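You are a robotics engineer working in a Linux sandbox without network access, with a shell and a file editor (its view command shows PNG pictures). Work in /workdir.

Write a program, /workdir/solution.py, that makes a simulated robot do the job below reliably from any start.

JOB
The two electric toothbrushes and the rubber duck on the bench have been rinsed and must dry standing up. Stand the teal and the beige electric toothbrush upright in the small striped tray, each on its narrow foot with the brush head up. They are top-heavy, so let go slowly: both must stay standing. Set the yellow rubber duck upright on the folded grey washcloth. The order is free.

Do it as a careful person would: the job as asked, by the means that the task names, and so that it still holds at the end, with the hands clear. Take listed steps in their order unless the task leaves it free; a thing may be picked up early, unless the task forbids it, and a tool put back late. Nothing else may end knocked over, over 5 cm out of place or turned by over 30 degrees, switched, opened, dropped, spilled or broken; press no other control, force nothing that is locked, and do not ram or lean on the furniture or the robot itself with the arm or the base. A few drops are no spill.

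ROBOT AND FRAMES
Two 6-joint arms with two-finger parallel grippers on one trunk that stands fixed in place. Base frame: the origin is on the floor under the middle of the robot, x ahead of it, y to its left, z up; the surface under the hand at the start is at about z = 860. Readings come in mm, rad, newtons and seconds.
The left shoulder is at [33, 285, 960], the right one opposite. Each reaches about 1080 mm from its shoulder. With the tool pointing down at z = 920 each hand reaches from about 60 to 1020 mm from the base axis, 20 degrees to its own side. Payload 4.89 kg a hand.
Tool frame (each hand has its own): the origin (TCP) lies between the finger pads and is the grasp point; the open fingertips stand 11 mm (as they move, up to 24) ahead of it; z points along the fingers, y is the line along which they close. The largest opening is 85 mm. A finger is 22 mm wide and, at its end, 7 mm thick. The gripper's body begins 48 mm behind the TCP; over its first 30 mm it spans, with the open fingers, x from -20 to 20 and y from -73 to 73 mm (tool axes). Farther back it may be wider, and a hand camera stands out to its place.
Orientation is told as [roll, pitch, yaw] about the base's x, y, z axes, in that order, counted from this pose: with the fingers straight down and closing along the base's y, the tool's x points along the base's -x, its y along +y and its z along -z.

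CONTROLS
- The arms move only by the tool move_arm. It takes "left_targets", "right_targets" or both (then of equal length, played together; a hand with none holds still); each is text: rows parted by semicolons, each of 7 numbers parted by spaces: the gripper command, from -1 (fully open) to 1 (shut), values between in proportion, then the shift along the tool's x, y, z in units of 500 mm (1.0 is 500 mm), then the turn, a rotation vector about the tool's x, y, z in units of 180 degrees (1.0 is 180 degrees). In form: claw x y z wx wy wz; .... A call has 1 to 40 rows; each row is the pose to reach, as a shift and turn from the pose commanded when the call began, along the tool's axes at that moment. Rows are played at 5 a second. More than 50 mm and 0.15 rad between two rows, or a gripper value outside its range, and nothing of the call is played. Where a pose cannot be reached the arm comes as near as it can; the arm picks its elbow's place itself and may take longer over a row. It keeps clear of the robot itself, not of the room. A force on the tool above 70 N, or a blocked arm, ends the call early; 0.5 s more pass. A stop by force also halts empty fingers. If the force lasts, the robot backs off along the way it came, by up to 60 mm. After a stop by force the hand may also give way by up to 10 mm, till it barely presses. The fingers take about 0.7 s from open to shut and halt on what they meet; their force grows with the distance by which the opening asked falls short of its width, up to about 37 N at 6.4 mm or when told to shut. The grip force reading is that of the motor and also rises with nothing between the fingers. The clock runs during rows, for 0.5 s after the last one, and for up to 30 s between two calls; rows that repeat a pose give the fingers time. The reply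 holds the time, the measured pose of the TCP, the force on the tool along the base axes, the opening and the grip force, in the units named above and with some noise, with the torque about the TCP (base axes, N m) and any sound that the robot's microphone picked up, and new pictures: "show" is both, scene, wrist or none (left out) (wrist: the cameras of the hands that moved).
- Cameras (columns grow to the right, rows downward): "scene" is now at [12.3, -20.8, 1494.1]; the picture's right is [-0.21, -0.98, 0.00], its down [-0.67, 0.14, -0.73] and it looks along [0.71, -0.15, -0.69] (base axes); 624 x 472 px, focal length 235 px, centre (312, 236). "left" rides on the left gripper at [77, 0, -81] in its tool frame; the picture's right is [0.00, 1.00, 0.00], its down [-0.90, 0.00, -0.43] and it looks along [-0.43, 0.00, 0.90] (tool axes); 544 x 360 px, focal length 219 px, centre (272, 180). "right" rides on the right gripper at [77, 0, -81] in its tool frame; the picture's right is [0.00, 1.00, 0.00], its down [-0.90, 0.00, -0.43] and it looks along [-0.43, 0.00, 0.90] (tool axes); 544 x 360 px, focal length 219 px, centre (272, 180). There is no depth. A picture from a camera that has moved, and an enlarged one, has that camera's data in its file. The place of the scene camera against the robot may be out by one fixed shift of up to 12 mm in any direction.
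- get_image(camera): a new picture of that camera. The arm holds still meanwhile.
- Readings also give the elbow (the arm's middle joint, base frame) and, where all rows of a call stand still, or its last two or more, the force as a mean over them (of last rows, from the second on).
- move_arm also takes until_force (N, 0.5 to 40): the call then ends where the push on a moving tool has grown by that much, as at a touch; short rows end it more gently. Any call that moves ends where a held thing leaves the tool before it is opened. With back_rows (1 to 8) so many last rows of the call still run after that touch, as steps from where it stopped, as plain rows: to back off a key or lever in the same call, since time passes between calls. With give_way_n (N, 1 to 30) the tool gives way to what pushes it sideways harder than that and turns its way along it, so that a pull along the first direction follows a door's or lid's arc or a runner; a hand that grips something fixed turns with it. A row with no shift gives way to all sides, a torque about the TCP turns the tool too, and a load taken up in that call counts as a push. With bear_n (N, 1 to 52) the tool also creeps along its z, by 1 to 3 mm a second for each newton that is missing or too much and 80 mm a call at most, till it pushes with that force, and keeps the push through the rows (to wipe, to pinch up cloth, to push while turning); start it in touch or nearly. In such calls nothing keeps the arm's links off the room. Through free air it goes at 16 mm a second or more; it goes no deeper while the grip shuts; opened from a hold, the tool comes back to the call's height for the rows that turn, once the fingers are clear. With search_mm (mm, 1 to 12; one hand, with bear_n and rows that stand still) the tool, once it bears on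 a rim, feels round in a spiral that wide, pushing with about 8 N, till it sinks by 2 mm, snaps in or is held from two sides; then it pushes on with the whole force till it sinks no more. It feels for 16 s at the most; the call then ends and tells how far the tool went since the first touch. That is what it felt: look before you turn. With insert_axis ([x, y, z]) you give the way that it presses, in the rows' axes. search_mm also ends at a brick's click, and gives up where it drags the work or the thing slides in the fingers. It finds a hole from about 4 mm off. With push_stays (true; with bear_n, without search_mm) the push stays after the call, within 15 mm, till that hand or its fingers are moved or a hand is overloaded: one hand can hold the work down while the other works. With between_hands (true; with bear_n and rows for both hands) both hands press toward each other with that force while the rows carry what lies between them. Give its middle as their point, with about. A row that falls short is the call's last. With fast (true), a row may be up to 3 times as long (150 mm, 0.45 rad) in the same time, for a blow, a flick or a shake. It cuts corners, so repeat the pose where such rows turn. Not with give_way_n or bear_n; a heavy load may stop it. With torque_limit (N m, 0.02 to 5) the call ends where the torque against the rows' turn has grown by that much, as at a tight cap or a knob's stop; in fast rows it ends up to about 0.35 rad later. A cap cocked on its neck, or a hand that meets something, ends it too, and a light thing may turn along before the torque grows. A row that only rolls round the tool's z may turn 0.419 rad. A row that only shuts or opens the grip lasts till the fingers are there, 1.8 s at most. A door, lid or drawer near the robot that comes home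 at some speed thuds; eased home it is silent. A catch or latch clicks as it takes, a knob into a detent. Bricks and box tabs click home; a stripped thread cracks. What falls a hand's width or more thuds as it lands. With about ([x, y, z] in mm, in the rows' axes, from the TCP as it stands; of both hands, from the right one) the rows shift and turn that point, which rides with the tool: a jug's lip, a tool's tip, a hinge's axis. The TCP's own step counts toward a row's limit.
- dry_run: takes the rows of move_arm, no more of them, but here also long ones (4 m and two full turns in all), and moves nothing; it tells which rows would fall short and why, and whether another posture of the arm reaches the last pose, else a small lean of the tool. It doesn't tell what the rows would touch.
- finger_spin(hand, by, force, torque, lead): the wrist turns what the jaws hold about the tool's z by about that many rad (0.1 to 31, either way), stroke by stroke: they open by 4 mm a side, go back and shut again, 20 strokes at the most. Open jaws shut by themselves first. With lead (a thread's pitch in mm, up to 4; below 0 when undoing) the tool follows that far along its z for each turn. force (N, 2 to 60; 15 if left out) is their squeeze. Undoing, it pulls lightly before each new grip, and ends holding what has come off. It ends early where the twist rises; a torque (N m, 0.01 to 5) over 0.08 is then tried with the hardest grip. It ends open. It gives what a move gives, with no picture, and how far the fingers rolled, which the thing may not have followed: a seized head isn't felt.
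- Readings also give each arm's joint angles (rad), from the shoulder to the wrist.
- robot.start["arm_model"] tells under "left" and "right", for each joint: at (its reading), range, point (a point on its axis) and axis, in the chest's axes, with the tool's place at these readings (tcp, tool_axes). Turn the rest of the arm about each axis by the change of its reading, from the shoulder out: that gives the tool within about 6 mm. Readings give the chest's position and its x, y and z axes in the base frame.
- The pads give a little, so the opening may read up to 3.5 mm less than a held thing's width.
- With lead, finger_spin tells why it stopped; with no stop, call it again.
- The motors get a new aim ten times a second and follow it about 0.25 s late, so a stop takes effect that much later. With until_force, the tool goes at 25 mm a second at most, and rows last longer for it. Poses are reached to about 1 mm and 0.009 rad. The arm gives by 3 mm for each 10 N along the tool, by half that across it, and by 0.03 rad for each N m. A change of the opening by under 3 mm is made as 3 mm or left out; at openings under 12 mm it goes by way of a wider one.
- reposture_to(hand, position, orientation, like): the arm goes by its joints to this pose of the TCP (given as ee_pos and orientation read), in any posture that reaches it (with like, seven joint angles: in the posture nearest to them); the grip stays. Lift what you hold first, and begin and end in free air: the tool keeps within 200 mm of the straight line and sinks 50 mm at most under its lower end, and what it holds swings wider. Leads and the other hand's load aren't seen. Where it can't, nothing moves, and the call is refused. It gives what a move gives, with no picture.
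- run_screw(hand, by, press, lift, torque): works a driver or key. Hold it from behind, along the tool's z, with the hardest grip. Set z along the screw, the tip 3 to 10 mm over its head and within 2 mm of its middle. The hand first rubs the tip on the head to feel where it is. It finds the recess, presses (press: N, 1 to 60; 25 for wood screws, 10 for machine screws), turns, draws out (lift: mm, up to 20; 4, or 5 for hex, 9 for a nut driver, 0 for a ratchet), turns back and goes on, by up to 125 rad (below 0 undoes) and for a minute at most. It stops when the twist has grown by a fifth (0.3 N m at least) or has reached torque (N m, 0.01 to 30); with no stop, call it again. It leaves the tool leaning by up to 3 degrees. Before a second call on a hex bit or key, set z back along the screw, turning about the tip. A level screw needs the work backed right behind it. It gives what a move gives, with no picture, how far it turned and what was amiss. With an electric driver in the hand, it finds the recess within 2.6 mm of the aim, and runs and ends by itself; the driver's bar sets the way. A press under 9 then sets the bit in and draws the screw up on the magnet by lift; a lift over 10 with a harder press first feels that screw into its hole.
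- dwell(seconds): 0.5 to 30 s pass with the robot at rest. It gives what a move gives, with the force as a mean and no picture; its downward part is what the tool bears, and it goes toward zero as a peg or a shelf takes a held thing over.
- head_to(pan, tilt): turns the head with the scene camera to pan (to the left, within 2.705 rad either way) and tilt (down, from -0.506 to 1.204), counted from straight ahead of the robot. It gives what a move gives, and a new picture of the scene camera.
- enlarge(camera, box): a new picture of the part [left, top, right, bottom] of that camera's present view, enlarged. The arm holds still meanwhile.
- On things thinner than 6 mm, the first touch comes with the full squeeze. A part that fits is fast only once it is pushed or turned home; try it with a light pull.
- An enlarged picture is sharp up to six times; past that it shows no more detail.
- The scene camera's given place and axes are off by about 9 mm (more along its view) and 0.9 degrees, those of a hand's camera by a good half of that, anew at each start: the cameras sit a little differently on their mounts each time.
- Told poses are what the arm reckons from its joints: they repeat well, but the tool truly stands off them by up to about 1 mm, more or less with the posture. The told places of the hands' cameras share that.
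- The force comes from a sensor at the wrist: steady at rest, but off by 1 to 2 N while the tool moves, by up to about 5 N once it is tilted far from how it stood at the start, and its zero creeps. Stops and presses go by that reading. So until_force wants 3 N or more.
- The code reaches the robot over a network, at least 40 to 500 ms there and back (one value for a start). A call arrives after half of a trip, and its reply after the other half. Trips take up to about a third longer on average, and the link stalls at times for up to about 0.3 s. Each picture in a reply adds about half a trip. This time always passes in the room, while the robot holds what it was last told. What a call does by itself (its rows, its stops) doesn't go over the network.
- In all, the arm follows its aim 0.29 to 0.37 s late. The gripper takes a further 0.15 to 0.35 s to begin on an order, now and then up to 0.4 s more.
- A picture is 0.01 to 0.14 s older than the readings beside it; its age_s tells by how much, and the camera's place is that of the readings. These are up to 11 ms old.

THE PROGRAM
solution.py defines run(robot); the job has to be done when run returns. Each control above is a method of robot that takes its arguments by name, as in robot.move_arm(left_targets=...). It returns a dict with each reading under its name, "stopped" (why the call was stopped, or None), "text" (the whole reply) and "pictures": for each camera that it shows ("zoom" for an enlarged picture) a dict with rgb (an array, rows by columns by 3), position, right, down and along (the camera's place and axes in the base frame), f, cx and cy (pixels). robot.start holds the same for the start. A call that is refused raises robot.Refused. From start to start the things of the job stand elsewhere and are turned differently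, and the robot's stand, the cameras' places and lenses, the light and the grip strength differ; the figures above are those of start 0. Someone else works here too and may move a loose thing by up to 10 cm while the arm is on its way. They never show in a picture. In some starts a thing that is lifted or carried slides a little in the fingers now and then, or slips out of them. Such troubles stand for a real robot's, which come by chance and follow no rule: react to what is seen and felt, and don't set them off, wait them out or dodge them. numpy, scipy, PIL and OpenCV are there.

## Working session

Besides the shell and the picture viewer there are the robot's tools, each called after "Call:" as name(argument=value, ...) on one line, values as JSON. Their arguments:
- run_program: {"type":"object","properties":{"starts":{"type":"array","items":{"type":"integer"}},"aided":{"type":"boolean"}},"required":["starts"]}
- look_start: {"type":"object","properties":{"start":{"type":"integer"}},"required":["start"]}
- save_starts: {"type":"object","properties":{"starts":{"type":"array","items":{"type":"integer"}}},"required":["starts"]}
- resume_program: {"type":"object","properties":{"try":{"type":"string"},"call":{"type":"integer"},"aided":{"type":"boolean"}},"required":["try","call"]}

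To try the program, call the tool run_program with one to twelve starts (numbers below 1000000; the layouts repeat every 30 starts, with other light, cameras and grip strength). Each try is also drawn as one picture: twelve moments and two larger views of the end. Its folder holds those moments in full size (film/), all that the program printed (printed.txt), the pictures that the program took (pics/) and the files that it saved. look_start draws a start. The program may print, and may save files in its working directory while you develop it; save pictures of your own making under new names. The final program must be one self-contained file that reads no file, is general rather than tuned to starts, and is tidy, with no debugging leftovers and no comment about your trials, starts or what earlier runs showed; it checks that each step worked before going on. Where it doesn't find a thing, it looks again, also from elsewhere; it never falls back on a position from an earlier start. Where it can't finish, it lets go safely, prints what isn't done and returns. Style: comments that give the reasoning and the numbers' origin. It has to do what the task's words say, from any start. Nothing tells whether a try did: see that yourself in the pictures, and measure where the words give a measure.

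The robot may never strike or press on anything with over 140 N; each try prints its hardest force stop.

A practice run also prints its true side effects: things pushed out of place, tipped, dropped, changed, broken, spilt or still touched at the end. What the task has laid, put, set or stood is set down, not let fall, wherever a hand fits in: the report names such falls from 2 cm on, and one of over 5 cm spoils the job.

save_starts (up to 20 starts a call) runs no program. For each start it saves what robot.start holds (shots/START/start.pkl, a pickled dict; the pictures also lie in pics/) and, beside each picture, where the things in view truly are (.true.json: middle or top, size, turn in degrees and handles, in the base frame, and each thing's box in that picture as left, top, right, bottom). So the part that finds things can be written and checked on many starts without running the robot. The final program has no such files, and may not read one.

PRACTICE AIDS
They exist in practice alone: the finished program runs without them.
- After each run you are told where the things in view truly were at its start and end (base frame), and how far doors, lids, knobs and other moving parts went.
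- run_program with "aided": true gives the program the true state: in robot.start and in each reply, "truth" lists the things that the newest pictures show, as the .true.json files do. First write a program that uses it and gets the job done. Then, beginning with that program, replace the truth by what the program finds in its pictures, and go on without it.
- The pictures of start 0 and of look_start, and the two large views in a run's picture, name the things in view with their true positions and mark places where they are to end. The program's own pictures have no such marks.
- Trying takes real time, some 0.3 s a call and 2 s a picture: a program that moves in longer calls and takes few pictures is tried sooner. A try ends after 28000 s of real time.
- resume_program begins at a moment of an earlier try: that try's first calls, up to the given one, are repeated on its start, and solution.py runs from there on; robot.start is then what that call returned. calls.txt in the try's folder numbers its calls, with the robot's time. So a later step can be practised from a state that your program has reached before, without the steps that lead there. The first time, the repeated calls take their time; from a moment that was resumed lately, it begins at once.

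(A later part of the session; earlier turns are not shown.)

```bash
cd /workdir && mkdir -p v && cat > mont.py <<'E'
import sys,cv2,numpy as np
def mont(files,out,cols=2,scale=1.0):
    ims=[cv2.imread(f) if isinstance(f,str) else f for f in files]
    h=max(i.shape[0] for i in ims);w=max(i.shape[1] for i in ims)
    rows=(len(ims)+cols-1)//cols
    M=np.zeros((rows*h,cols*w,3),np.uint8)
    for k,i in enumerate(ims):
        M[k//cols*h:k//cols*h+i.shape[0],k%cols*w:k%cols*w+i.shape[1]]=i
    if scale!=1: M=cv2.resize(M,None,fx=scale,fy=scale,interpolation=cv2.INTER_CUBIC if scale>1 else cv2.INTER_AREA)
    cv2.imwrite(out,M)
if __name__=='__main__':
    mont(sys.argv[4:],sys.argv[1],int(sys.argv[2]),float(sys.argv[3]))
E
python3 mont.py v/a.png 3 1 shots/{0,3,6,9,10,16,21,25,26}/pics/000_scene.png; python3 mont.py v/b.png 3 1 shots/{0,3,6,9,10,16,21,25,26}/pics/000_left.png
```

```text
(no output)
```

View /workdir/v/a.png

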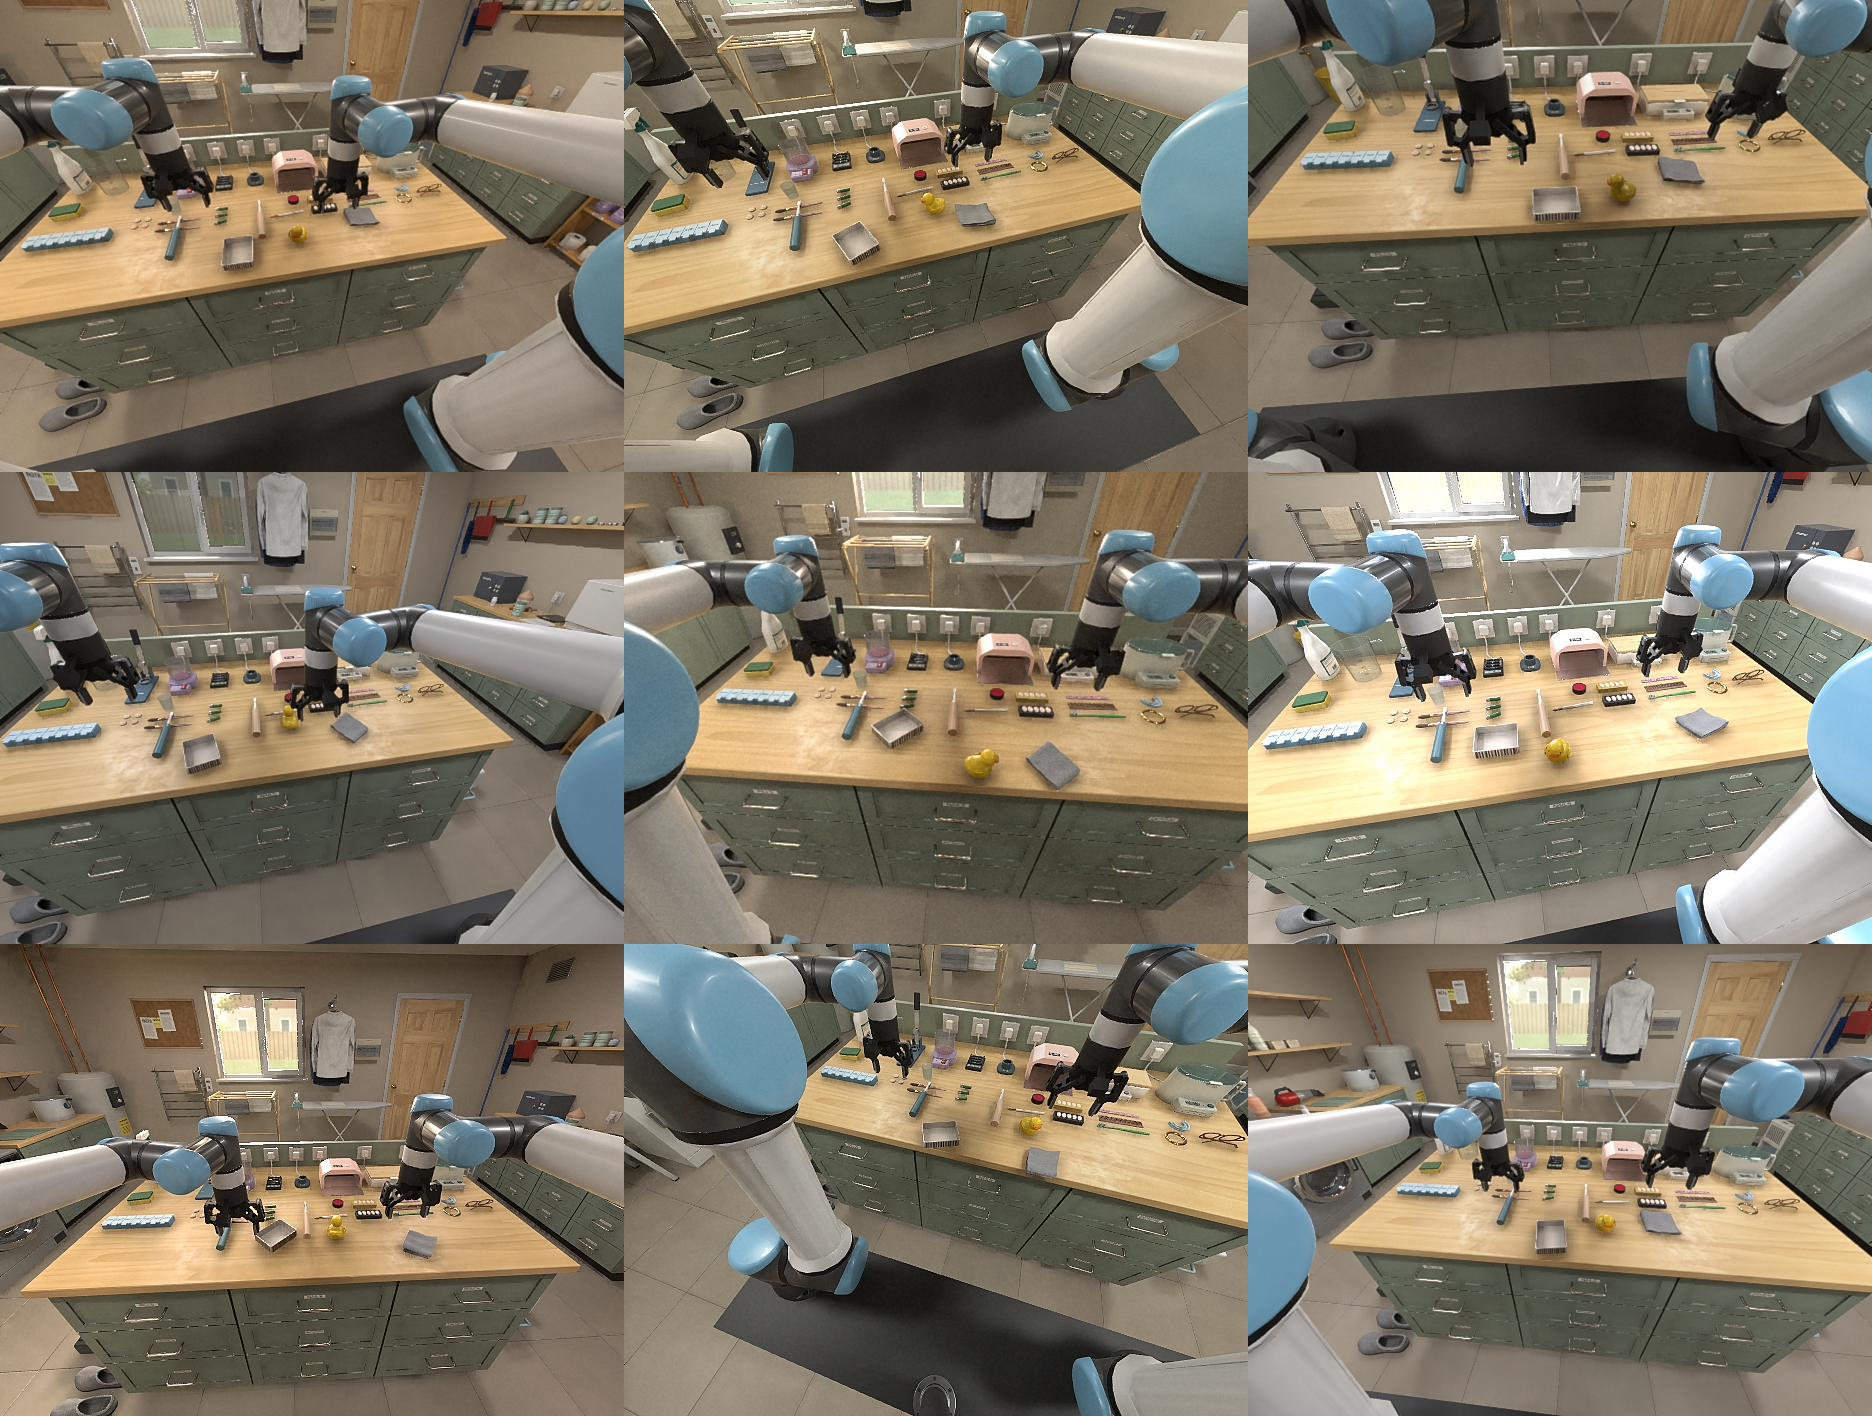

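View /workdir/v/b.png

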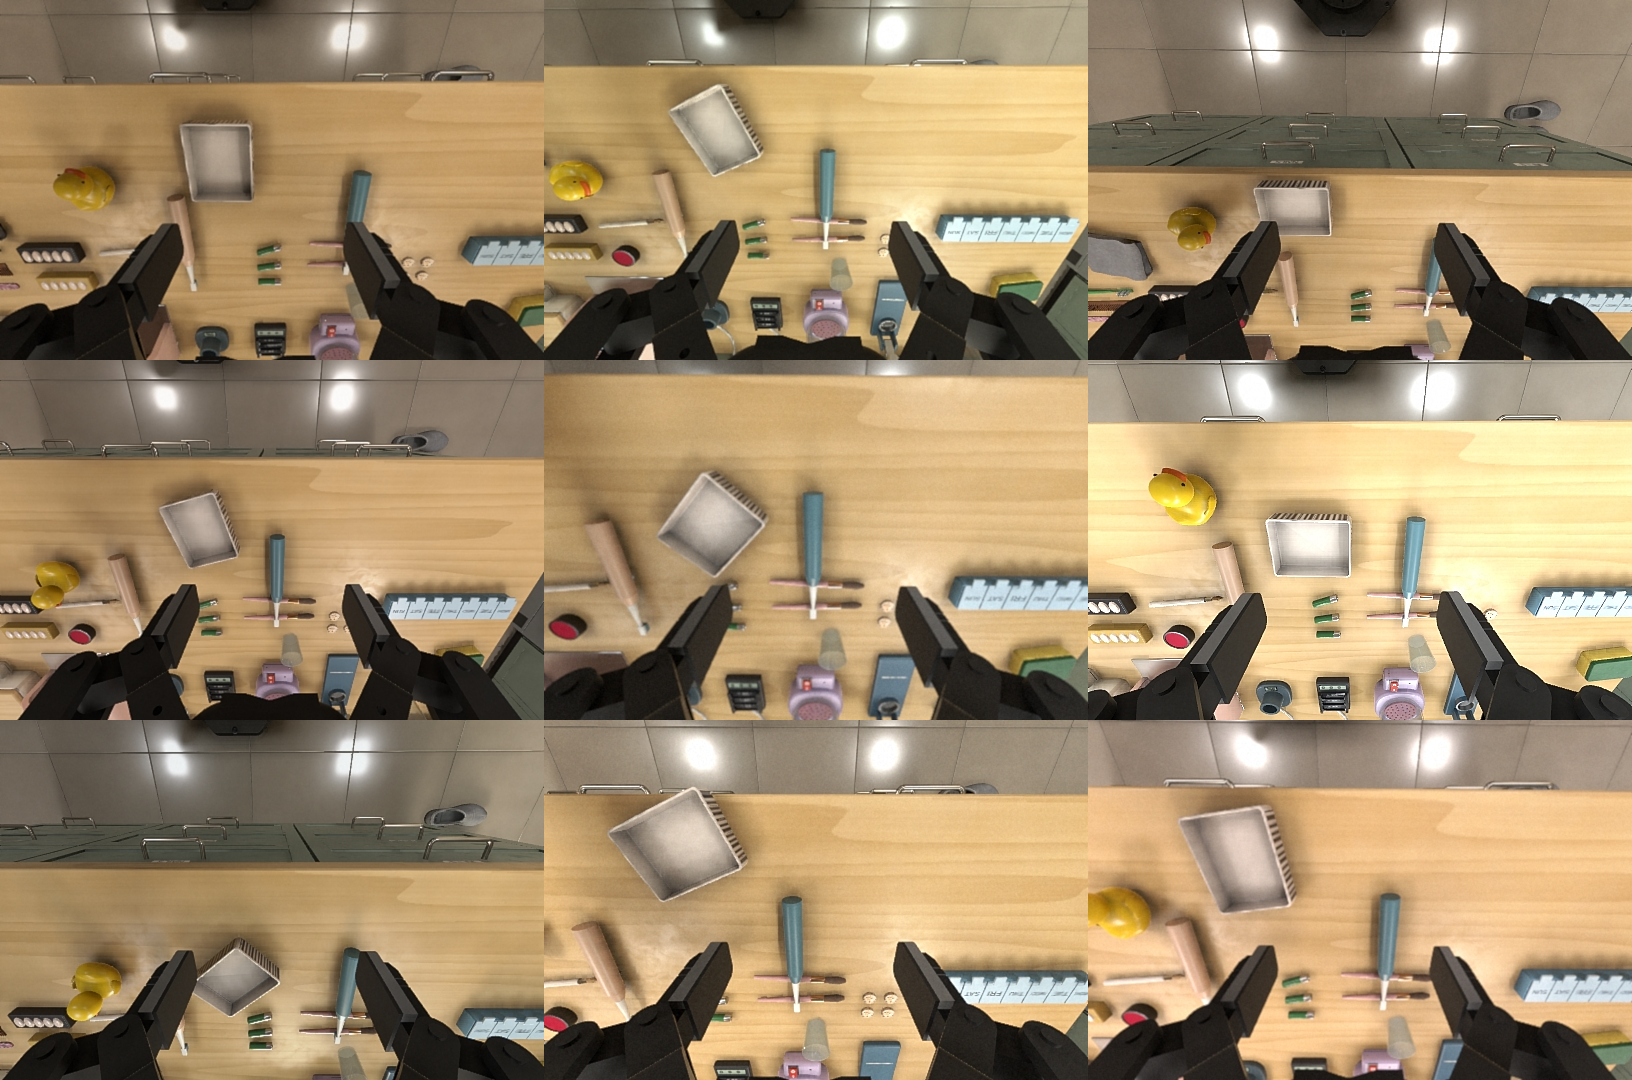

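```bash
cd /workdir && cat > base_exp.py <<'E'
import numpy as np, cv2, pickle, json
from scipy.spatial.transform import Rotation as Rot
R0=np.diag([-1.,1.,-1.])
def rpy(r,p,y): return Rot.from_euler('xyz',[r,p,y]).as_matrix()@R0
class Rig:
    def __init__(s,robot):
        s.r=robot; s.last=robot.start; s.claw={'left':-1.,'right':-1.}; s.n=0
    def pose(s,h):
        return np.array(s.last[h+'_ee_pos'],float), rpy(*s.last[h+'_orientation'])
    def rows(s,h,p,R,step=40,turn=0.12,claw=None):
        p0,Rn=s.pose(h)
        if claw is not None: s.claw[h]=claw
        d=Rn.T@(np.array(p)-p0); w=Rot.from_matrix(Rn.T@R).as_rotvec()
        n=max(1,int(np.ceil(max(np.linalg.norm(d)/step,np.linalg.norm(w)/turn))))
        return ';'.join(' '.join('%.6f'%v for v in [s.claw[h],*(d*k/n/500),*(w*k/n/np.pi)]) for k in range(1,n+1))
    def go(s,h,p,R,step=40,turn=0.12,claw=None,**kw):
        s.last=s.r.move_arm(**{h+'_targets':s.rows(h,p,R,step,turn,claw)},**kw)
        s.tell(h); return s.last
    def grip(s,h,vals,**kw):
        s.claw[h]=vals[-1]
        s.last=s.r.move_arm(**{h+'_targets':';'.join('%.4f 0 0 0 0 0 0'%v for v in vals)},**kw)
        s.tell(h); return s.last
    def tell(s,h):
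        l=s.last
        print(l['time'],h,l[h+'_ee_pos'],l[h+'_orientation'],'F',l[h+'_wrist_force'],'T',l[h+'_ft_torque'],'o',l[h+'_opening'],l[h+'_gripper_force'],l['stopped'])
    def truth(s,l,names=('electric toothbrush','toothbrush head','rubber duck')):
        for t in l.get('truth',[]):
            if t['name'] in names: print('    ',t)
E
cat base_exp.py > solution.py; cat >> solution.py <<'E'
def run(robot):
    g=Rig(robot)
    print(robot.start['truth'])
    print([a for a in dir(robot) if not a.startswith('_')])
    r=g.go('left',[750,335,960],rpy(0,0.44,0),show='wrist'); print(r['text']); print(r.keys())
    r=g.go('right',[790,20,960],rpy(0,0.44,0),show='wrist')
    r=g.go('right',[650,-111,1000],rpy(0,0.44,0),show='wrist')
    r=g.go('right',[720,-382,1000],rpy(0,0.44,0),show='wrist')
    r=g.go('left',[616,105,980],rpy(0,0.44,0),show='wrist')
    r=g.go('left',[616,105,1100],rpy(0,0,0))
    r=g.go('left',[500,400,1150],rpy(0,0,0))
    r=g.go('right',[740,-250,1100],rpy(0,-0.6,np.pi/2))
    r=g.go('right',[760,-200,1000],rpy(0,-0.6,np.pi/2),show='wrist')
    r=robot.enlarge(camera='right',box=[172,100,372,260]); print(r['text']); print({k:(v if k!='rgb' else v.shape) for k,v in r['pictures']['zoom'].items()})
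    r=g.go('right',[740,-250,1100],rpy(0,-0.6,np.pi/2))
    r=g.go('right',[450,-400,1150],rpy(0,0,0))
    r=robot.head_to(pan=0,tilt=0.75); print(r['text'])
    r=robot.enlarge(camera='scene',box=[190,170,430,300]); print({k:(v if k!='rgb' else v.shape) for k,v in r['pictures']['zoom'].items()})
E
```

```text
(no output)
```

Call:
run_program(starts=[0], aided=true)

```text
start 0: the program ran to its end; ended at 29 s after 14 calls; force stops 0; side effects: none; picture: runs/004_start0/film.png
truly, at the start (base frame, mm): electric toothbrush middle [754.0, 20.0, 877.0], turned 90.0 degrees; trinket tray top [616.0, 105.0, 864.0], turned -1.0 degrees; electric toothbrush middle [711.0, 335.0, 877.0], turned 90.0 degrees; rubber duck middle [651.0, -111.0, 898.0], turned 159.0 degrees; folded washcloth middle [717.0, -382.0, 870.0], turned 88.0 degrees; striped tray middle [616.0, 105.0, 875.0], turned -1.0 degrees; rechargeable battery middle [805.0, 180.0, 867.0], turned 110.0 degrees; press-on nail stand middle [805.0, -250.0, 872.0], turned 90.0 degrees; rechargeable battery middle [850.0, 180.0, 867.0], turned 100.0 degrees; toothbrush head middle [822.0, 335.0, 880.0], turned 90.0 degrees; makeup brush middle [795.0, 341.0, 866.0], turned 88.0 degrees; gel brush middle [805.0, -88.0, 865.0], turned 96.0 degrees; makeup brush middle [845.0, 341.0, 866.0], turned 93.0 degrees; rechargeable battery middle [895.0, 180.0, 867.0], turned 90.0 degrees; toothbrush head middle [866.0, 20.0, 880.0], turned 90.0 degrees; press-on nail stand middle [885.0, -250.0, 872.0], turned 90.0 degrees
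truly, at the end (base frame, mm): electric toothbrush middle [754.0, 20.0, 877.0], turned 90.0 degrees; trinket tray top [616.0, 105.0, 864.0], turned -1.0 degrees; electric toothbrush middle [711.0, 335.0, 877.0], turned 90.0 degrees; rubber duck middle [651.0, -111.0, 898.0], turned 159.0 degrees; folded washcloth middle [717.0, -382.0, 870.0], turned 88.0 degrees; makeup brush middle [795.0, 341.0, 866.0], turned 88.0 degrees; striped tray middle [616.0, 105.0, 875.0], turned -1.0 degrees; toothbrush head middle [822.0, 335.0, 880.0], turned 90.0 degrees; sunday lid middle [799.0, 597.0, 888.0], turned to -0.0 degrees (shut 0.0, open 120.0); makeup brush middle [845.0, 341.0, 866.0], turned 93.0 degrees
truly, parts that move: sunday lid turns from 0 (shut) to 120 (open) degrees: -0 at the start, -0 to -0 on the way, -0 at the end; uv sanitizer lid turns from 0 (shut) to 105 (open) degrees: -0 at the start, -0 to -0 on the way, -0 at the end; dental drawer slides from 0 (shut) to 285 (open) mm: 0 at the start, 0 to 0 on the way, 0 at the end; nails drawer slides from 0 (shut) to 285 (open) mm: 0 at the start, 0 to 0 on the way, 0 at the end; toothbrush power key slides from 0 (shut) to 2 (open) mm: 0.1 at the start, 0.1 to 0.2 on the way, 0.2 at the end
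t axes', 'head pan, tilt', 'truth', 'pictures'])
5.1 right [746.2, -16.9, 980.6] [0.002, 0.367, 0.003] F [0.6, -1.5, -0.6] T [0.15, 0.14, -0.08] o 85.3 0.0 None
6.9 right [648.3, -111.3, 999.9] [0.002, 0.44, -0.005] F [1.2, 0.0, 0.0] T [-0.05, 0.19, -0.01] o 85.3 0.1 None
9.4 right [721.3, -381.5, 1000.9] [-0.004, 0.443, 0.0] F [0.5, -1.1, -0.4] T [0.09, 0.1, -0.08] o 85.3 0.1 None
11.6 left [616.3, 104.8, 980.9] [0.0, 0.44, -0.002] F [-0.6, -0.5, -0.1] T [0.06, -0.05, -0.04] o 85.3 0.0 None
13.5 left [615.7, 105.6, 1100.3] [-0.005, 0.0, 0.007] F [-0.1, -0.4, -0.4] T [0.04, 0.0, -0.01] o 85.3 0.1 None
16.1 left [501.7, 400.3, 1150.1] [-0.002, -0.003, -0.002] F [-0.1, -0.5, -0.1] T [0.06, -0.02, -0.01] o 85.3 0.0 None
20.1 right [740.5, -250.2, 1101.1] [-0.004, -0.6, 1.573] F [-0.5, 0.2, 1.1] T [-0.11, -0.08, -0.01] o 85.3 0.1 None
21.6 right [759.4, -199.6, 999.9] [0.0, -0.602, 1.569] F [-1.1, -0.5, 1.5] T [-0.07, -0.14, -0.02] o 85.3 0.0 None
2.25 times; it has an f, cx and cy of its own
{'position': array([ 759.7, -310.7, 1023.2]), 'right': array([-1.0e+00,  1.0e-04,  2.1e-03]), 'down': array([0.0019, 0.5002, 0.8659]), 'along': array([-0.0009,  0.8659, -0.5002]), 'f': 491.9, 'cx': 272.0, 'cy': 180.0, 'age_s': 0.046, 'rgb': (360, 544, 3)}
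23.3 right [739.7, -250.6, 1099.4] [0.0, -0.601, 1.569] F [0.0, 0.3, 1.1] T [-0.13, -0.02, 0.03] o 85.3 0.1 None
26.9 right [451.3, -401.1, 1150.7] [0.002, 0.0, 0.004] F [0.5, -0.3, -0.1] T [0.04, 0.06, 0.0] o 85.3 0.0 None
time: 28.2
left_ee_pos: [501.8, 400.3, 1150.1]
left_orientation: [0.002, -0.002, -0.002]
left_wrist_force: [-0.2, -0.1, -0.3]
left_ft_torque: [-0.01, -0.03, -0.02]
left_opening: 85.3
left_gripper_force: 0.0
left_joint angles: [-0.264, -0.168, 0.0, 1.705, 1.539, 1.571, -0.265]
left_elbow: [-7.0, 394.9, 1379.0]
right_ee_pos: [451.4, -401.1, 1150.6]
right_orientation: [0.002, 0.002, 0.007]
right_wrist_force: [0.4, -0.5, 0.1]
right_ft_torque: [0.06, 0.05, -0.01]
right_opening: 85.3
right_gripper_force: 0.1
right_joint angles: [-0.302, -0.291, 0.0, 1.796, 1.503, 1.571, -0.307]
right_elbow: [-54.9, -377.1, 1367.0]
chest position: [0.1, -0.0, 959.9]
chest axes: [[1.0, 0.0, 0.0], [0.0, 1.0, 0.0], [0.0, 0.0, 1.0]]
head pan, tilt: [-0.002, 0.75]
{'position': array([ 1.5000e+01, -1.0000e-01,  1.4949e+03]), 'right': array([-0.0012, -1.    ,  0.    ]), 'down': array([-0.6826,  0.0009, -0.7308]), 'along': array([ 0.7308, -0.0009, -0.6826]), 'f': 611.5, 'cx': 317.2, 'cy': 238.6, 'age_s': 0.04, 'rgb': (472, 624, 3)}
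```

```bash
cd /workdir && ls runs/004_start0 runs/004_start0/pics && cat runs/004_start0/calls.txt | cut -c1-150 && sed -n 2,30p runs/004_start0/printed.txt | cut -c1-400; python3 mont.py v/a.png 3 1.2 $(ls runs/004_start0/pics/*.png | tail -8)
```

```text
runs/004_start0:
calls.txt
film
film.png
pics
printed.txt
solution.py

runs/004_start0/pics:
000_left.json
000_left.png
000_right.json
000_right.png
000_scene.json
000_scene.png
001_left.json
001_left.png
002_right.json
002_right.png
004_right.json
004_right.png
005_right.json
005_right.png
006_left.json
006_left.png
012_right.json
012_right.png
013_zoom.json
013_zoom.png
017_scene.json
017_scene.png
018_zoom.json
018_zoom.png
1 2.3 s move_arm
2 5.1 s move_arm
3 6.9 s move_arm
4 9.4 s move_arm
5 11.6 s move_arm
6 13.5 s move_arm
7 16.1 s move_arm
8 20.1 s move_arm
9 21.6 s move_arm
10 21.8 s enlarge
11 23.3 s move_arm
12 26.9 s move_arm
13 28.2 s head_to
14 28.5 s enlarge
['Refused', 'start']
2.3 left [749.5, 334.3, 960.3] [0.003, 0.44, 0.0] F [-0.9, -1.0, -0.2] T [0.09, -0.07, -0.06] o 85.3 0.0 None
time: 2.3
left_ee_pos: [749.5, 334.3, 960.3]
left_orientation: [0.003, 0.44, 0.0]
left_wrist_force: [-0.9, -1.0, -0.2]
left_ft_torque: [0.09, -0.07, -0.06]
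left_opening: 85.3
left_gripper_force: 0.0
left_joint angles: [-0.061, 0.801, 0.0, 0.857, 1.218, 1.599, -0.054]
left_elbow: [365.1, 432.0, 1256.1]
right_ee_pos: [520.0, -209.2, 1095.1]
right_orientation: [0.0, -0.002, 0.0]
right_wrist_force: [0.0, -0.2, -0.1]
right_ft_torque: [0.02, 0.0, 0.0]
right_opening: 85.3
right_gripper_force: 0.0
right_joint angles: [0.162, -0.002, 0.0, 1.696, 1.695, 1.571, 0.162]
right_elbow: [58.1, -412.9, 1384.9]
left joints allow a turn about the tool's z of: [2.967, -2.967]
chest position: [0.0, -0.1, 959.9]
chest axes: [[1.0, 0.0, 0.0001], [0.0, 1.0, 0.0001], [-0.0001, -0.0001, 1.0]]
head pan, tilt: [-0.208, 0.759]
dict_keys(['stopped', 'text', 'time', 'left_ee_pos', 'left_orientation', 'left_wrist_force', 'left_ft_torque', 'left_opening', 'left_gripper_force', 'left_joint angles', 'left_elbow', 'right_ee_pos', 'right_orientation', 'right_wrist_force', 'right_ft_torque', 'right_opening', 'right_gripper_force', 'right_joint angles', 'right_elbow', "left joints allow a turn about the tool's z of", 'chest posit
5.1 right [746.2, -16.9, 980.6] [0.002, 0.367, 0.003] F [0.6, -1.5, -0.6] T [0.15, 0.14, -0.08] o 85.3 0.0 None
6.9 right [648.3, -111.3, 999.9] [0.002, 0.44, -0.005] F [1.2, 0.0, 0.0] T [-0.05, 0.19, -0.01] o 85.3 0.1 None
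9.4 right [721.3, -381.5, 1000.9] [-0.004, 0.443, 0.0] F [0.5, -1.1, -0.4] T [0.09, 0.1, -0.08] o 85.3 0.1 None
11.6 left [616.3, 104.8, 980.9] [0.0, 0.44, -0.002] F [-0.6, -0.5, -0.1] T [0.06, -0.05, -0.04] o 85.3 0.0 None
13.5 left [615.7, 105.6, 1100.3] [-0.005, 0.0, 0.007] F [-0.1, -0.4, -0.4] T [0.04, 0.0, -0.01] o 85.3 0.1 None
```

View /workdir/v/a.png

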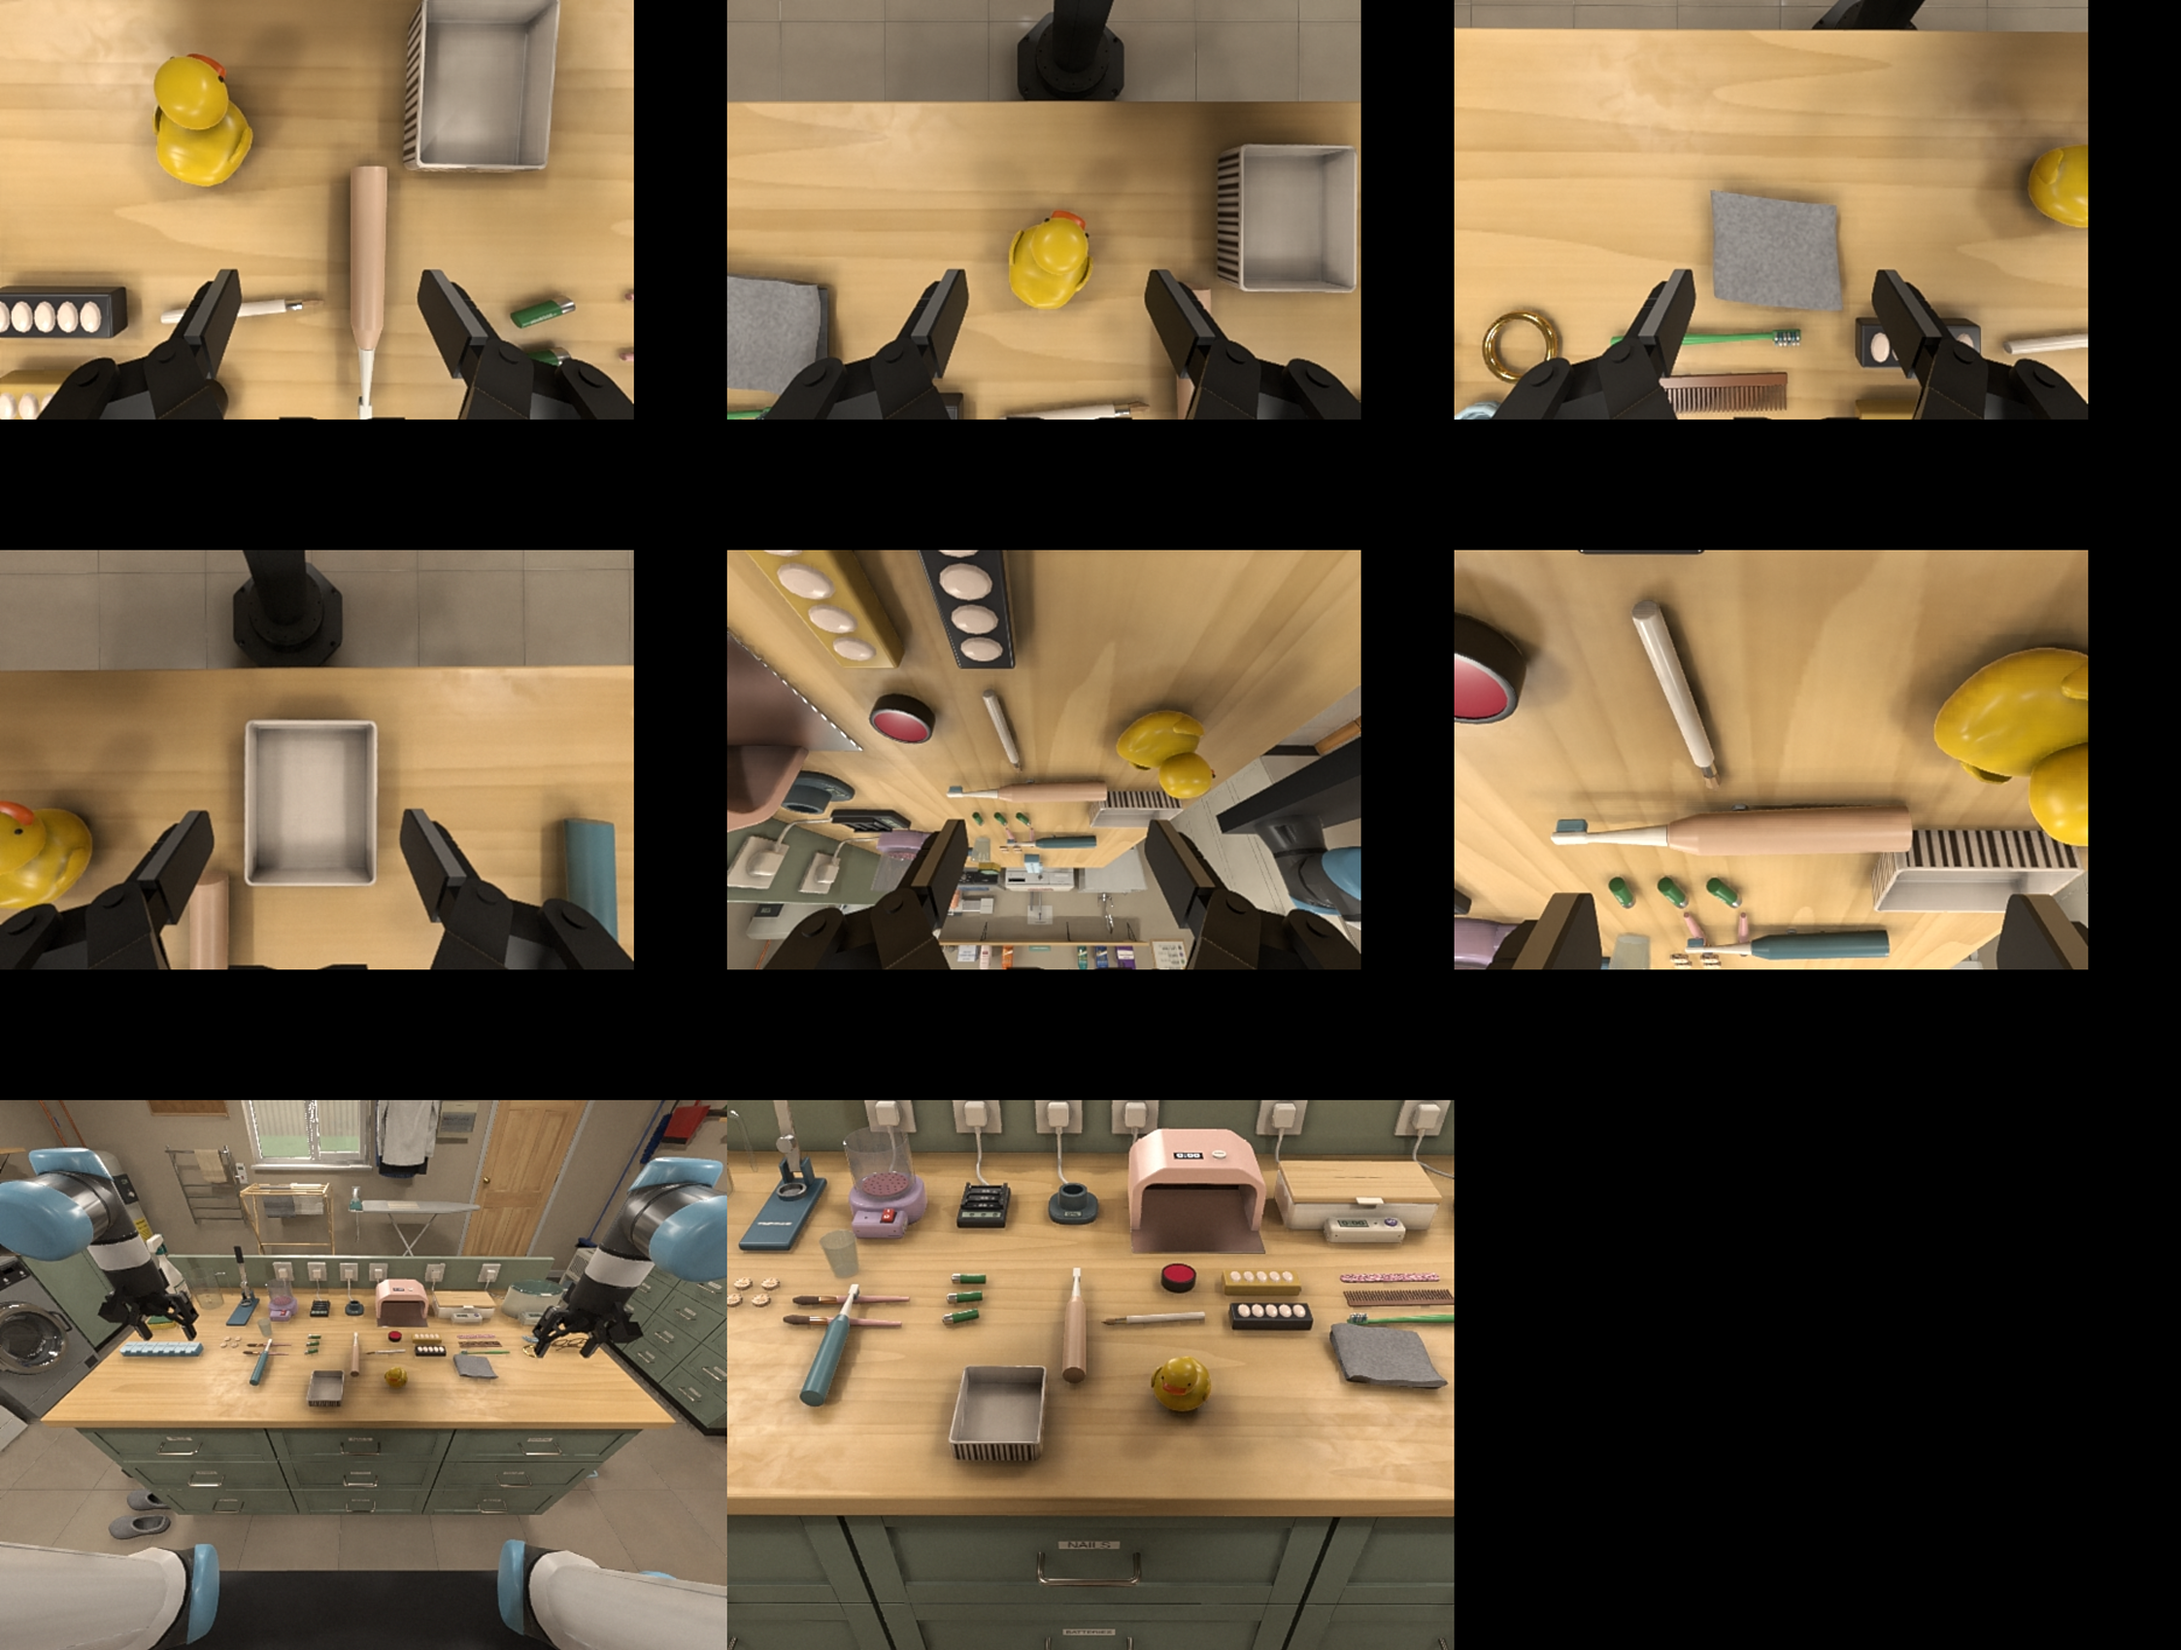

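```bash
cd /workdir
cat > kin.py <<'E'
import numpy as np
from base_exp import rpy,Rot
def ik(side,p,R):
    s=1 if side=='left' else -1
    B=np.array([60,420*s,960.])
    z=R[:,2]; W=p-242*z; d=W-B
    rho=np.hypot(d[0],d[1]); h=np.arctan2(d[1],d[0])+s*np.arcsin(134/rho)
    u=np.array([np.cos(h),np.sin(h),0]); n=np.array([-u[1],u[0],0])
    a=np.cross(z,n); sn=np.linalg.norm(a); a/=sn
    W2=W-100*a; r=(W2-B)@u; zz=W2[2]-B[2]; D=np.hypot(r,zz)
    q4=np.arccos(np.clip((D*D-425**2-392**2)/(2*425*392),-1,1))
    q2=np.arctan2(r,zz)-np.arctan2(392*np.sin(q4),425+392*np.cos(q4))
    q5=q2+q4+np.arctan2(a[2],a@u)
    q6=np.arccos(-s*z@n)
    q7=-s*np.arctan2(R[:,1]@a,-R[:,0]@a)
    return D,W2,np.array([-s*h,q2,0,q4,q5,q6,q7])
if __name__=='__main__':
    np.set_printoptions(precision=3,suppress=True)
    print(ik('left',np.array([749.5, 334.3, 960.3]),rpy(.003,.44,0)))
    print(ik('right',np.array([451.4, -401.1, 1150.6]),rpy(.002,.002,.007)))
    for name,xs,ys in(('teal',(661,711,761),(235,335)),('beige',(704,754,804),(-80,-30,20))):
      for x in xs:
        for y in ys:
          out=[]
          for side in('left','right'):
            for s in (60,120):
              for roll in (0,15):
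                best=None
                for al in range(-30,50):
                    R=Rot.from_euler('x',np.radians(roll)*(-1 if side=='left' else 1)).as_matrix()@rpy(0,np.radians(al),0)
                    if max(ik(side,np.array([x-75+s,y,z])-12*R[:,2],R)[0] for z in (877,940))<805: best=al
                out.append(best)
          print(name,x,y,out)
E
python3 kin.py
```

```text
(np.float64(743.055903402677), array([ 762.229,  328.123, 1221.765]), array([-0.06 ,  0.8  ,  0.   ,  0.858,  1.219,  1.599, -0.055]))
(np.float64(509.4833973643277), array([ 356.402, -371.875, 1392.85 ]), array([-0.302, -0.292,  0.   ,  1.797,  1.502,  1.569, -0.309]))
teal 661 235 [49, 49, 46, 49, 0, 15, -12, 3]
teal 661 335 [49, 49, 49, 49, -27, -7, None, -22]
teal 711 235 [49, 49, 34, 36, -10, 5, -22, -8]
teal 711 335 [49, 49, 38, 38, None, -19, None, None]
teal 761 235 [36, 39, 23, 25, -20, -6, None, -20]
teal 761 335 [40, 41, 26, 27, None, None, None, None]
beige 704 -80 [19, 28, 7, 16, 38, 43, 25, 30]
beige 704 -30 [26, 34, 13, 21, 33, 39, 20, 27]
beige 704 20 [32, 38, 19, 26, 27, 35, 14, 22]
beige 754 -80 [9, 18, -3, 6, 27, 32, 14, 20]
beige 754 -30 [15, 23, 3, 11, 22, 29, 10, 16]
beige 754 20 [21, 28, 9, 16, 16, 24, 4, 12]
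beige 804 -80 [-1, 8, -14, -4, 16, 22, 4, 10]
beige 804 -30 [5, 13, -7, 1, 12, 18, 0, 6]
beige 804 20 [11, 18, -1, 6, 6, 14, -6, 2]
```

```bash
cd /workdir && cat base_exp.py > solution.py; cat >> solution.py <<'E'
def claw(mm): return 1-2*mm/85.
def proj(c,P):
    d=np.array(P)-c['position']; return np.array([c['cx']+c['f']*(d@c['right'])/(d@c['along']),c['cy']+c['f']*(d@c['down'])/(d@c['along'])])
def run(robot):
    g=Rig(robot)
    sc=robot.start['pictures']['scene']
    def zoom(P,w=52):
        u,v=proj(sc,P); r=robot.enlarge(camera='scene',box=[int(u-w),int(v-w*.75),int(u+w),int(v+w*.75)]); g.truth(r)
    # duck
    Rd=rpy(0,0,np.radians(159-180))
    g.go('right',[651,-111,1000],Rd)
    g.go('right',[651,-111,895],Rd,until_force=6,show='wrist')
    for o in (76,72,68,64,60,56,50): g.grip('right',[claw(o)]*2)
    g.truth(g.go('right',[651,-111,935],Rd,show='wrist'))
    g.go('right',[717,-382,935],Rd)
    g.truth(g.go('right',[717,-382,895],Rd,step=2,until_force=4,show='wrist'))
    g.grip('right',list(np.linspace(claw(56),-1,6)))
    g.truth(g.go('right',[717,-382,1050],Rd,show='wrist'))
    al=np.radians(40)
    R=rpy(0,al,0); P=np.array([706,335,877])-12*R[:,2]
    g.go('left',P+[0,0,100],R,claw=claw(60),show='wrist')
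    g.go('left',P,R,until_force=6,show='wrist')
    g.truth(g.grip('left',list(np.linspace(claw(55),claw(15),9))+[1,1],show='wrist'))
    g.truth(g.go('left',P+[0,0,80],R,show='wrist'))
    Ru=rpy(0,al-np.radians(88),0)
    g.truth(g.go('left',[620,300,1000],Ru,show='wrist'))
    g.go('right',[620,-50,1100],rpy(0,-0.9,np.pi/2))
    g.go('right',[620,130,1060],rpy(0,-0.9,np.pi/2),show='wrist')
    zoom([620,300,1020])
    g.go('right',[620,-50,1100],rpy(0,-0.9,np.pi/2))
    g.go('right',[330,-560,1150],rpy(0,0,0))
    Q=np.array([640,105,864+70])-12*Ru[:,2]
    g.go('left',Q+[0,0,50],Ru,show='wrist')
    g.go('left',Q+[0,0,10],Ru)
    g.truth(g.go('left',Q+[0,0,-10],Ru,step=1.5,until_force=4,show='wrist'))
    for o in (24,27,30,33,36,40,50): g.grip('left',[claw(o)]*2)
    g.truth(g.grip('left',[claw(60)]*2,show='wrist'))
    g.truth(g.go('left',Q-100*Ru[:,2],Ru,step=15,show='wrist'))
    g.go('left',[330,560,1150],rpy(0,0,0))
    zoom([640,105,960])
    robot.head_to(pan=0,tilt=.75)
E
```

```text
(no output)
```

Call:
run_program(starts=[0], aided=true)

```text
start 0: the program ran to its end; ended at 88 s after 39 calls; force stops 0; side effects: none; picture: runs/005_start0/film.png
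truly, at the start (base frame, mm): electric toothbrush middle [754.0, 20.0, 877.0], turned 90.0 degrees; trinket tray top [616.0, 105.0, 864.0], turned -1.0 degrees; electric toothbrush middle [711.0, 335.0, 877.0], turned 90.0 degrees; rubber duck middle [651.0, -111.0, 898.0], turned 159.0 degrees; folded washcloth middle [717.0, -382.0, 870.0], turned 88.0 degrees; striped tray middle [616.0, 105.0, 875.0], turned -1.0 degrees; rechargeable battery middle [805.0, 180.0, 867.0], turned 110.0 degrees; press-on nail stand middle [805.0, -250.0, 872.0], turned 90.0 degrees; rechargeable battery middle [850.0, 180.0, 867.0], turned 100.0 degrees; toothbrush head middle [822.0, 335.0, 880.0], turned 90.0 degrees; makeup brush middle [795.0, 341.0, 866.0], turned 88.0 degrees; gel brush middle [805.0, -88.0, 865.0], turned 96.0 degrees; makeup brush middle [845.0, 341.0, 866.0], turned 93.0 degrees; rechargeable battery middle [895.0, 180.0, 867.0], turned 90.0 degrees; toothbrush head middle [866.0, 20.0, 880.0], turned 90.0 degrees; press-on nail stand middle [885.0, -250.0, 872.0], turned 90.0 degrees
truly, at the end (base frame, mm): electric toothbrush middle [754.0, 20.0, 877.0], turned 90.0 degrees; trinket tray top [616.0, 105.0, 864.0], turned -1.0 degrees; electric toothbrush middle [639.0, 106.0, 939.0], turned 95.0 degrees; rubber duck middle [719.0, -382.0, 919.0], turned 159.0 degrees; folded washcloth middle [718.0, -382.0, 870.0], turned 87.0 degrees
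truly, parts that move: nails drawer slides from 0 (shut) to 285 (open) mm: 0 at the start, 0 to 0 on the way, 0 at the end; dental drawer slides from 0 (shut) to 285 (open) mm: 0 at the start, 0 to 0 on the way, 0 at the end; uv start key slides from 0 (shut) to 2 (open) mm: -0 at the start, -0 to -0 on the way, -0 at the end; toothbrush power key slides from 0 (shut) to 2 (open) mm: 0.1 at the start, -0 to 0.1 on the way, -0 at the end
 941.8] [-0.004, -0.838, 0.004] F [0.3, 1.1, 0.2] T [-0.12, 0.03, -0.1] o 39.9 0.0 None
77.6 left [631.2, 105.1, 941.8] [-0.004, -0.838, 0.004] F [0.0, 1.3, 0.5] T [-0.13, 0.04, -0.12] o 50.0 0.0 None
79.2 left [631.2, 105.1, 941.8] [-0.004, -0.838, 0.004] F [0.2, 1.1, 0.4] T [-0.12, 0.04, -0.09] o 60.1 0.0 None
     {'name': 'electric toothbrush', 'centre': [754.0, 20.0, 877.0], 'size': [29.0, 29.0, 150.0], 'yaw': 90.0, 'tilt': 88, 'foot_top_z': [860.0, 894.0]}
     {'name': 'electric toothbrush', 'centre': [639.0, 106.0, 939.0], 'size': [29.0, 29.0, 150.0], 'yaw': 95.0, 'tilt': 0, 'foot_top_z': [864.0, 1014.0]}
     {'name': 'rubber duck', 'centre': [719.0, -382.0, 919.0], 'size': [86.0, 68.0, 75.0], 'yaw': 159.0, 'tilt': 0, 'foot_top_z': [881.0, 956.0]}
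     {'name': 'toothbrush head', 'centre': [639.0, 106.0, 1050.0], 'size': [11.0, 11.0, 72.0], 'yaw': 95.0, 'tilt': 0, 'foot_top_z': [1014.0, 1086.0]}
     {'name': 'toothbrush head', 'centre': [866.0, 20.0, 880.0], 'size': [11.0, 11.0, 72.0], 'yaw': 90.0, 'tilt': 88, 'foot_top_z': [873.0, 887.0]}
81.4 left [556.6, 104.9, 1008.4] [-0.003, -0.84, 0.004] F [0.0, 1.4, 0.1] T [-0.11, -0.03, -0.15] o 60.1 0.1 None
     {'name': 'electric toothbrush', 'centre': [754.0, 20.0, 877.0], 'size': [29.0, 29.0, 150.0], 'yaw': 90.0, 'tilt': 88, 'foot_top_z': [860.0, 894.0]}
     {'name': 'electric toothbrush', 'centre': [639.0, 106.0, 939.0], 'size': [29.0, 29.0, 150.0], 'yaw': 95.0, 'tilt': 0, 'foot_top_z': [864.0, 1014.0]}
     {'name': 'rubber duck', 'centre': [719.0, -382.0, 919.0], 'size': [86.0, 68.0, 75.0], 'yaw': 159.0, 'tilt': 0, 'foot_top_z': [881.0, 956.0]}
     {'name': 'toothbrush head', 'centre': [639.0, 106.0, 1050.0], 'size': [11.0, 11.0, 72.0], 'yaw': 95.0, 'tilt': 0, 'foot_top_z': [1014.0, 1086.0]}
     {'name': 'toothbrush head', 'centre': [866.0, 20.0, 880.0], 'size': [11.0, 11.0, 72.0], 'yaw': 90.0, 'tilt': 88, 'foot_top_z': [873.0, 887.0]}
86.0 left [333.2, 561.5, 1152.4] [0.002, -0.004, -0.009] F [0.2, -0.4, -0.2] T [0.06, 0.03, -0.01] o 60.1 0.0 None
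     {'name': 'electric toothbrush', 'centre': [754.0, 20.0, 877.0], 'size': [29.0, 29.0, 150.0], 'yaw': 90.0, 'tilt': 88, 'foot_top_z': [860.0, 894.0]}
     {'name': 'electric toothbrush', 'centre': [639.0, 106.0, 939.0], 'size': [29.0, 29.0, 150.0], 'yaw': 95.0, 'tilt': 0, 'foot_top_z': [864.0, 1014.0]}
     {'name': 'rubber duck', 'centre': [719.0, -382.0, 919.0], 'size': [86.0, 68.0, 75.0], 'yaw': 159.0, 'tilt': 0, 'foot_top_z': [881.0, 956.0]}
```

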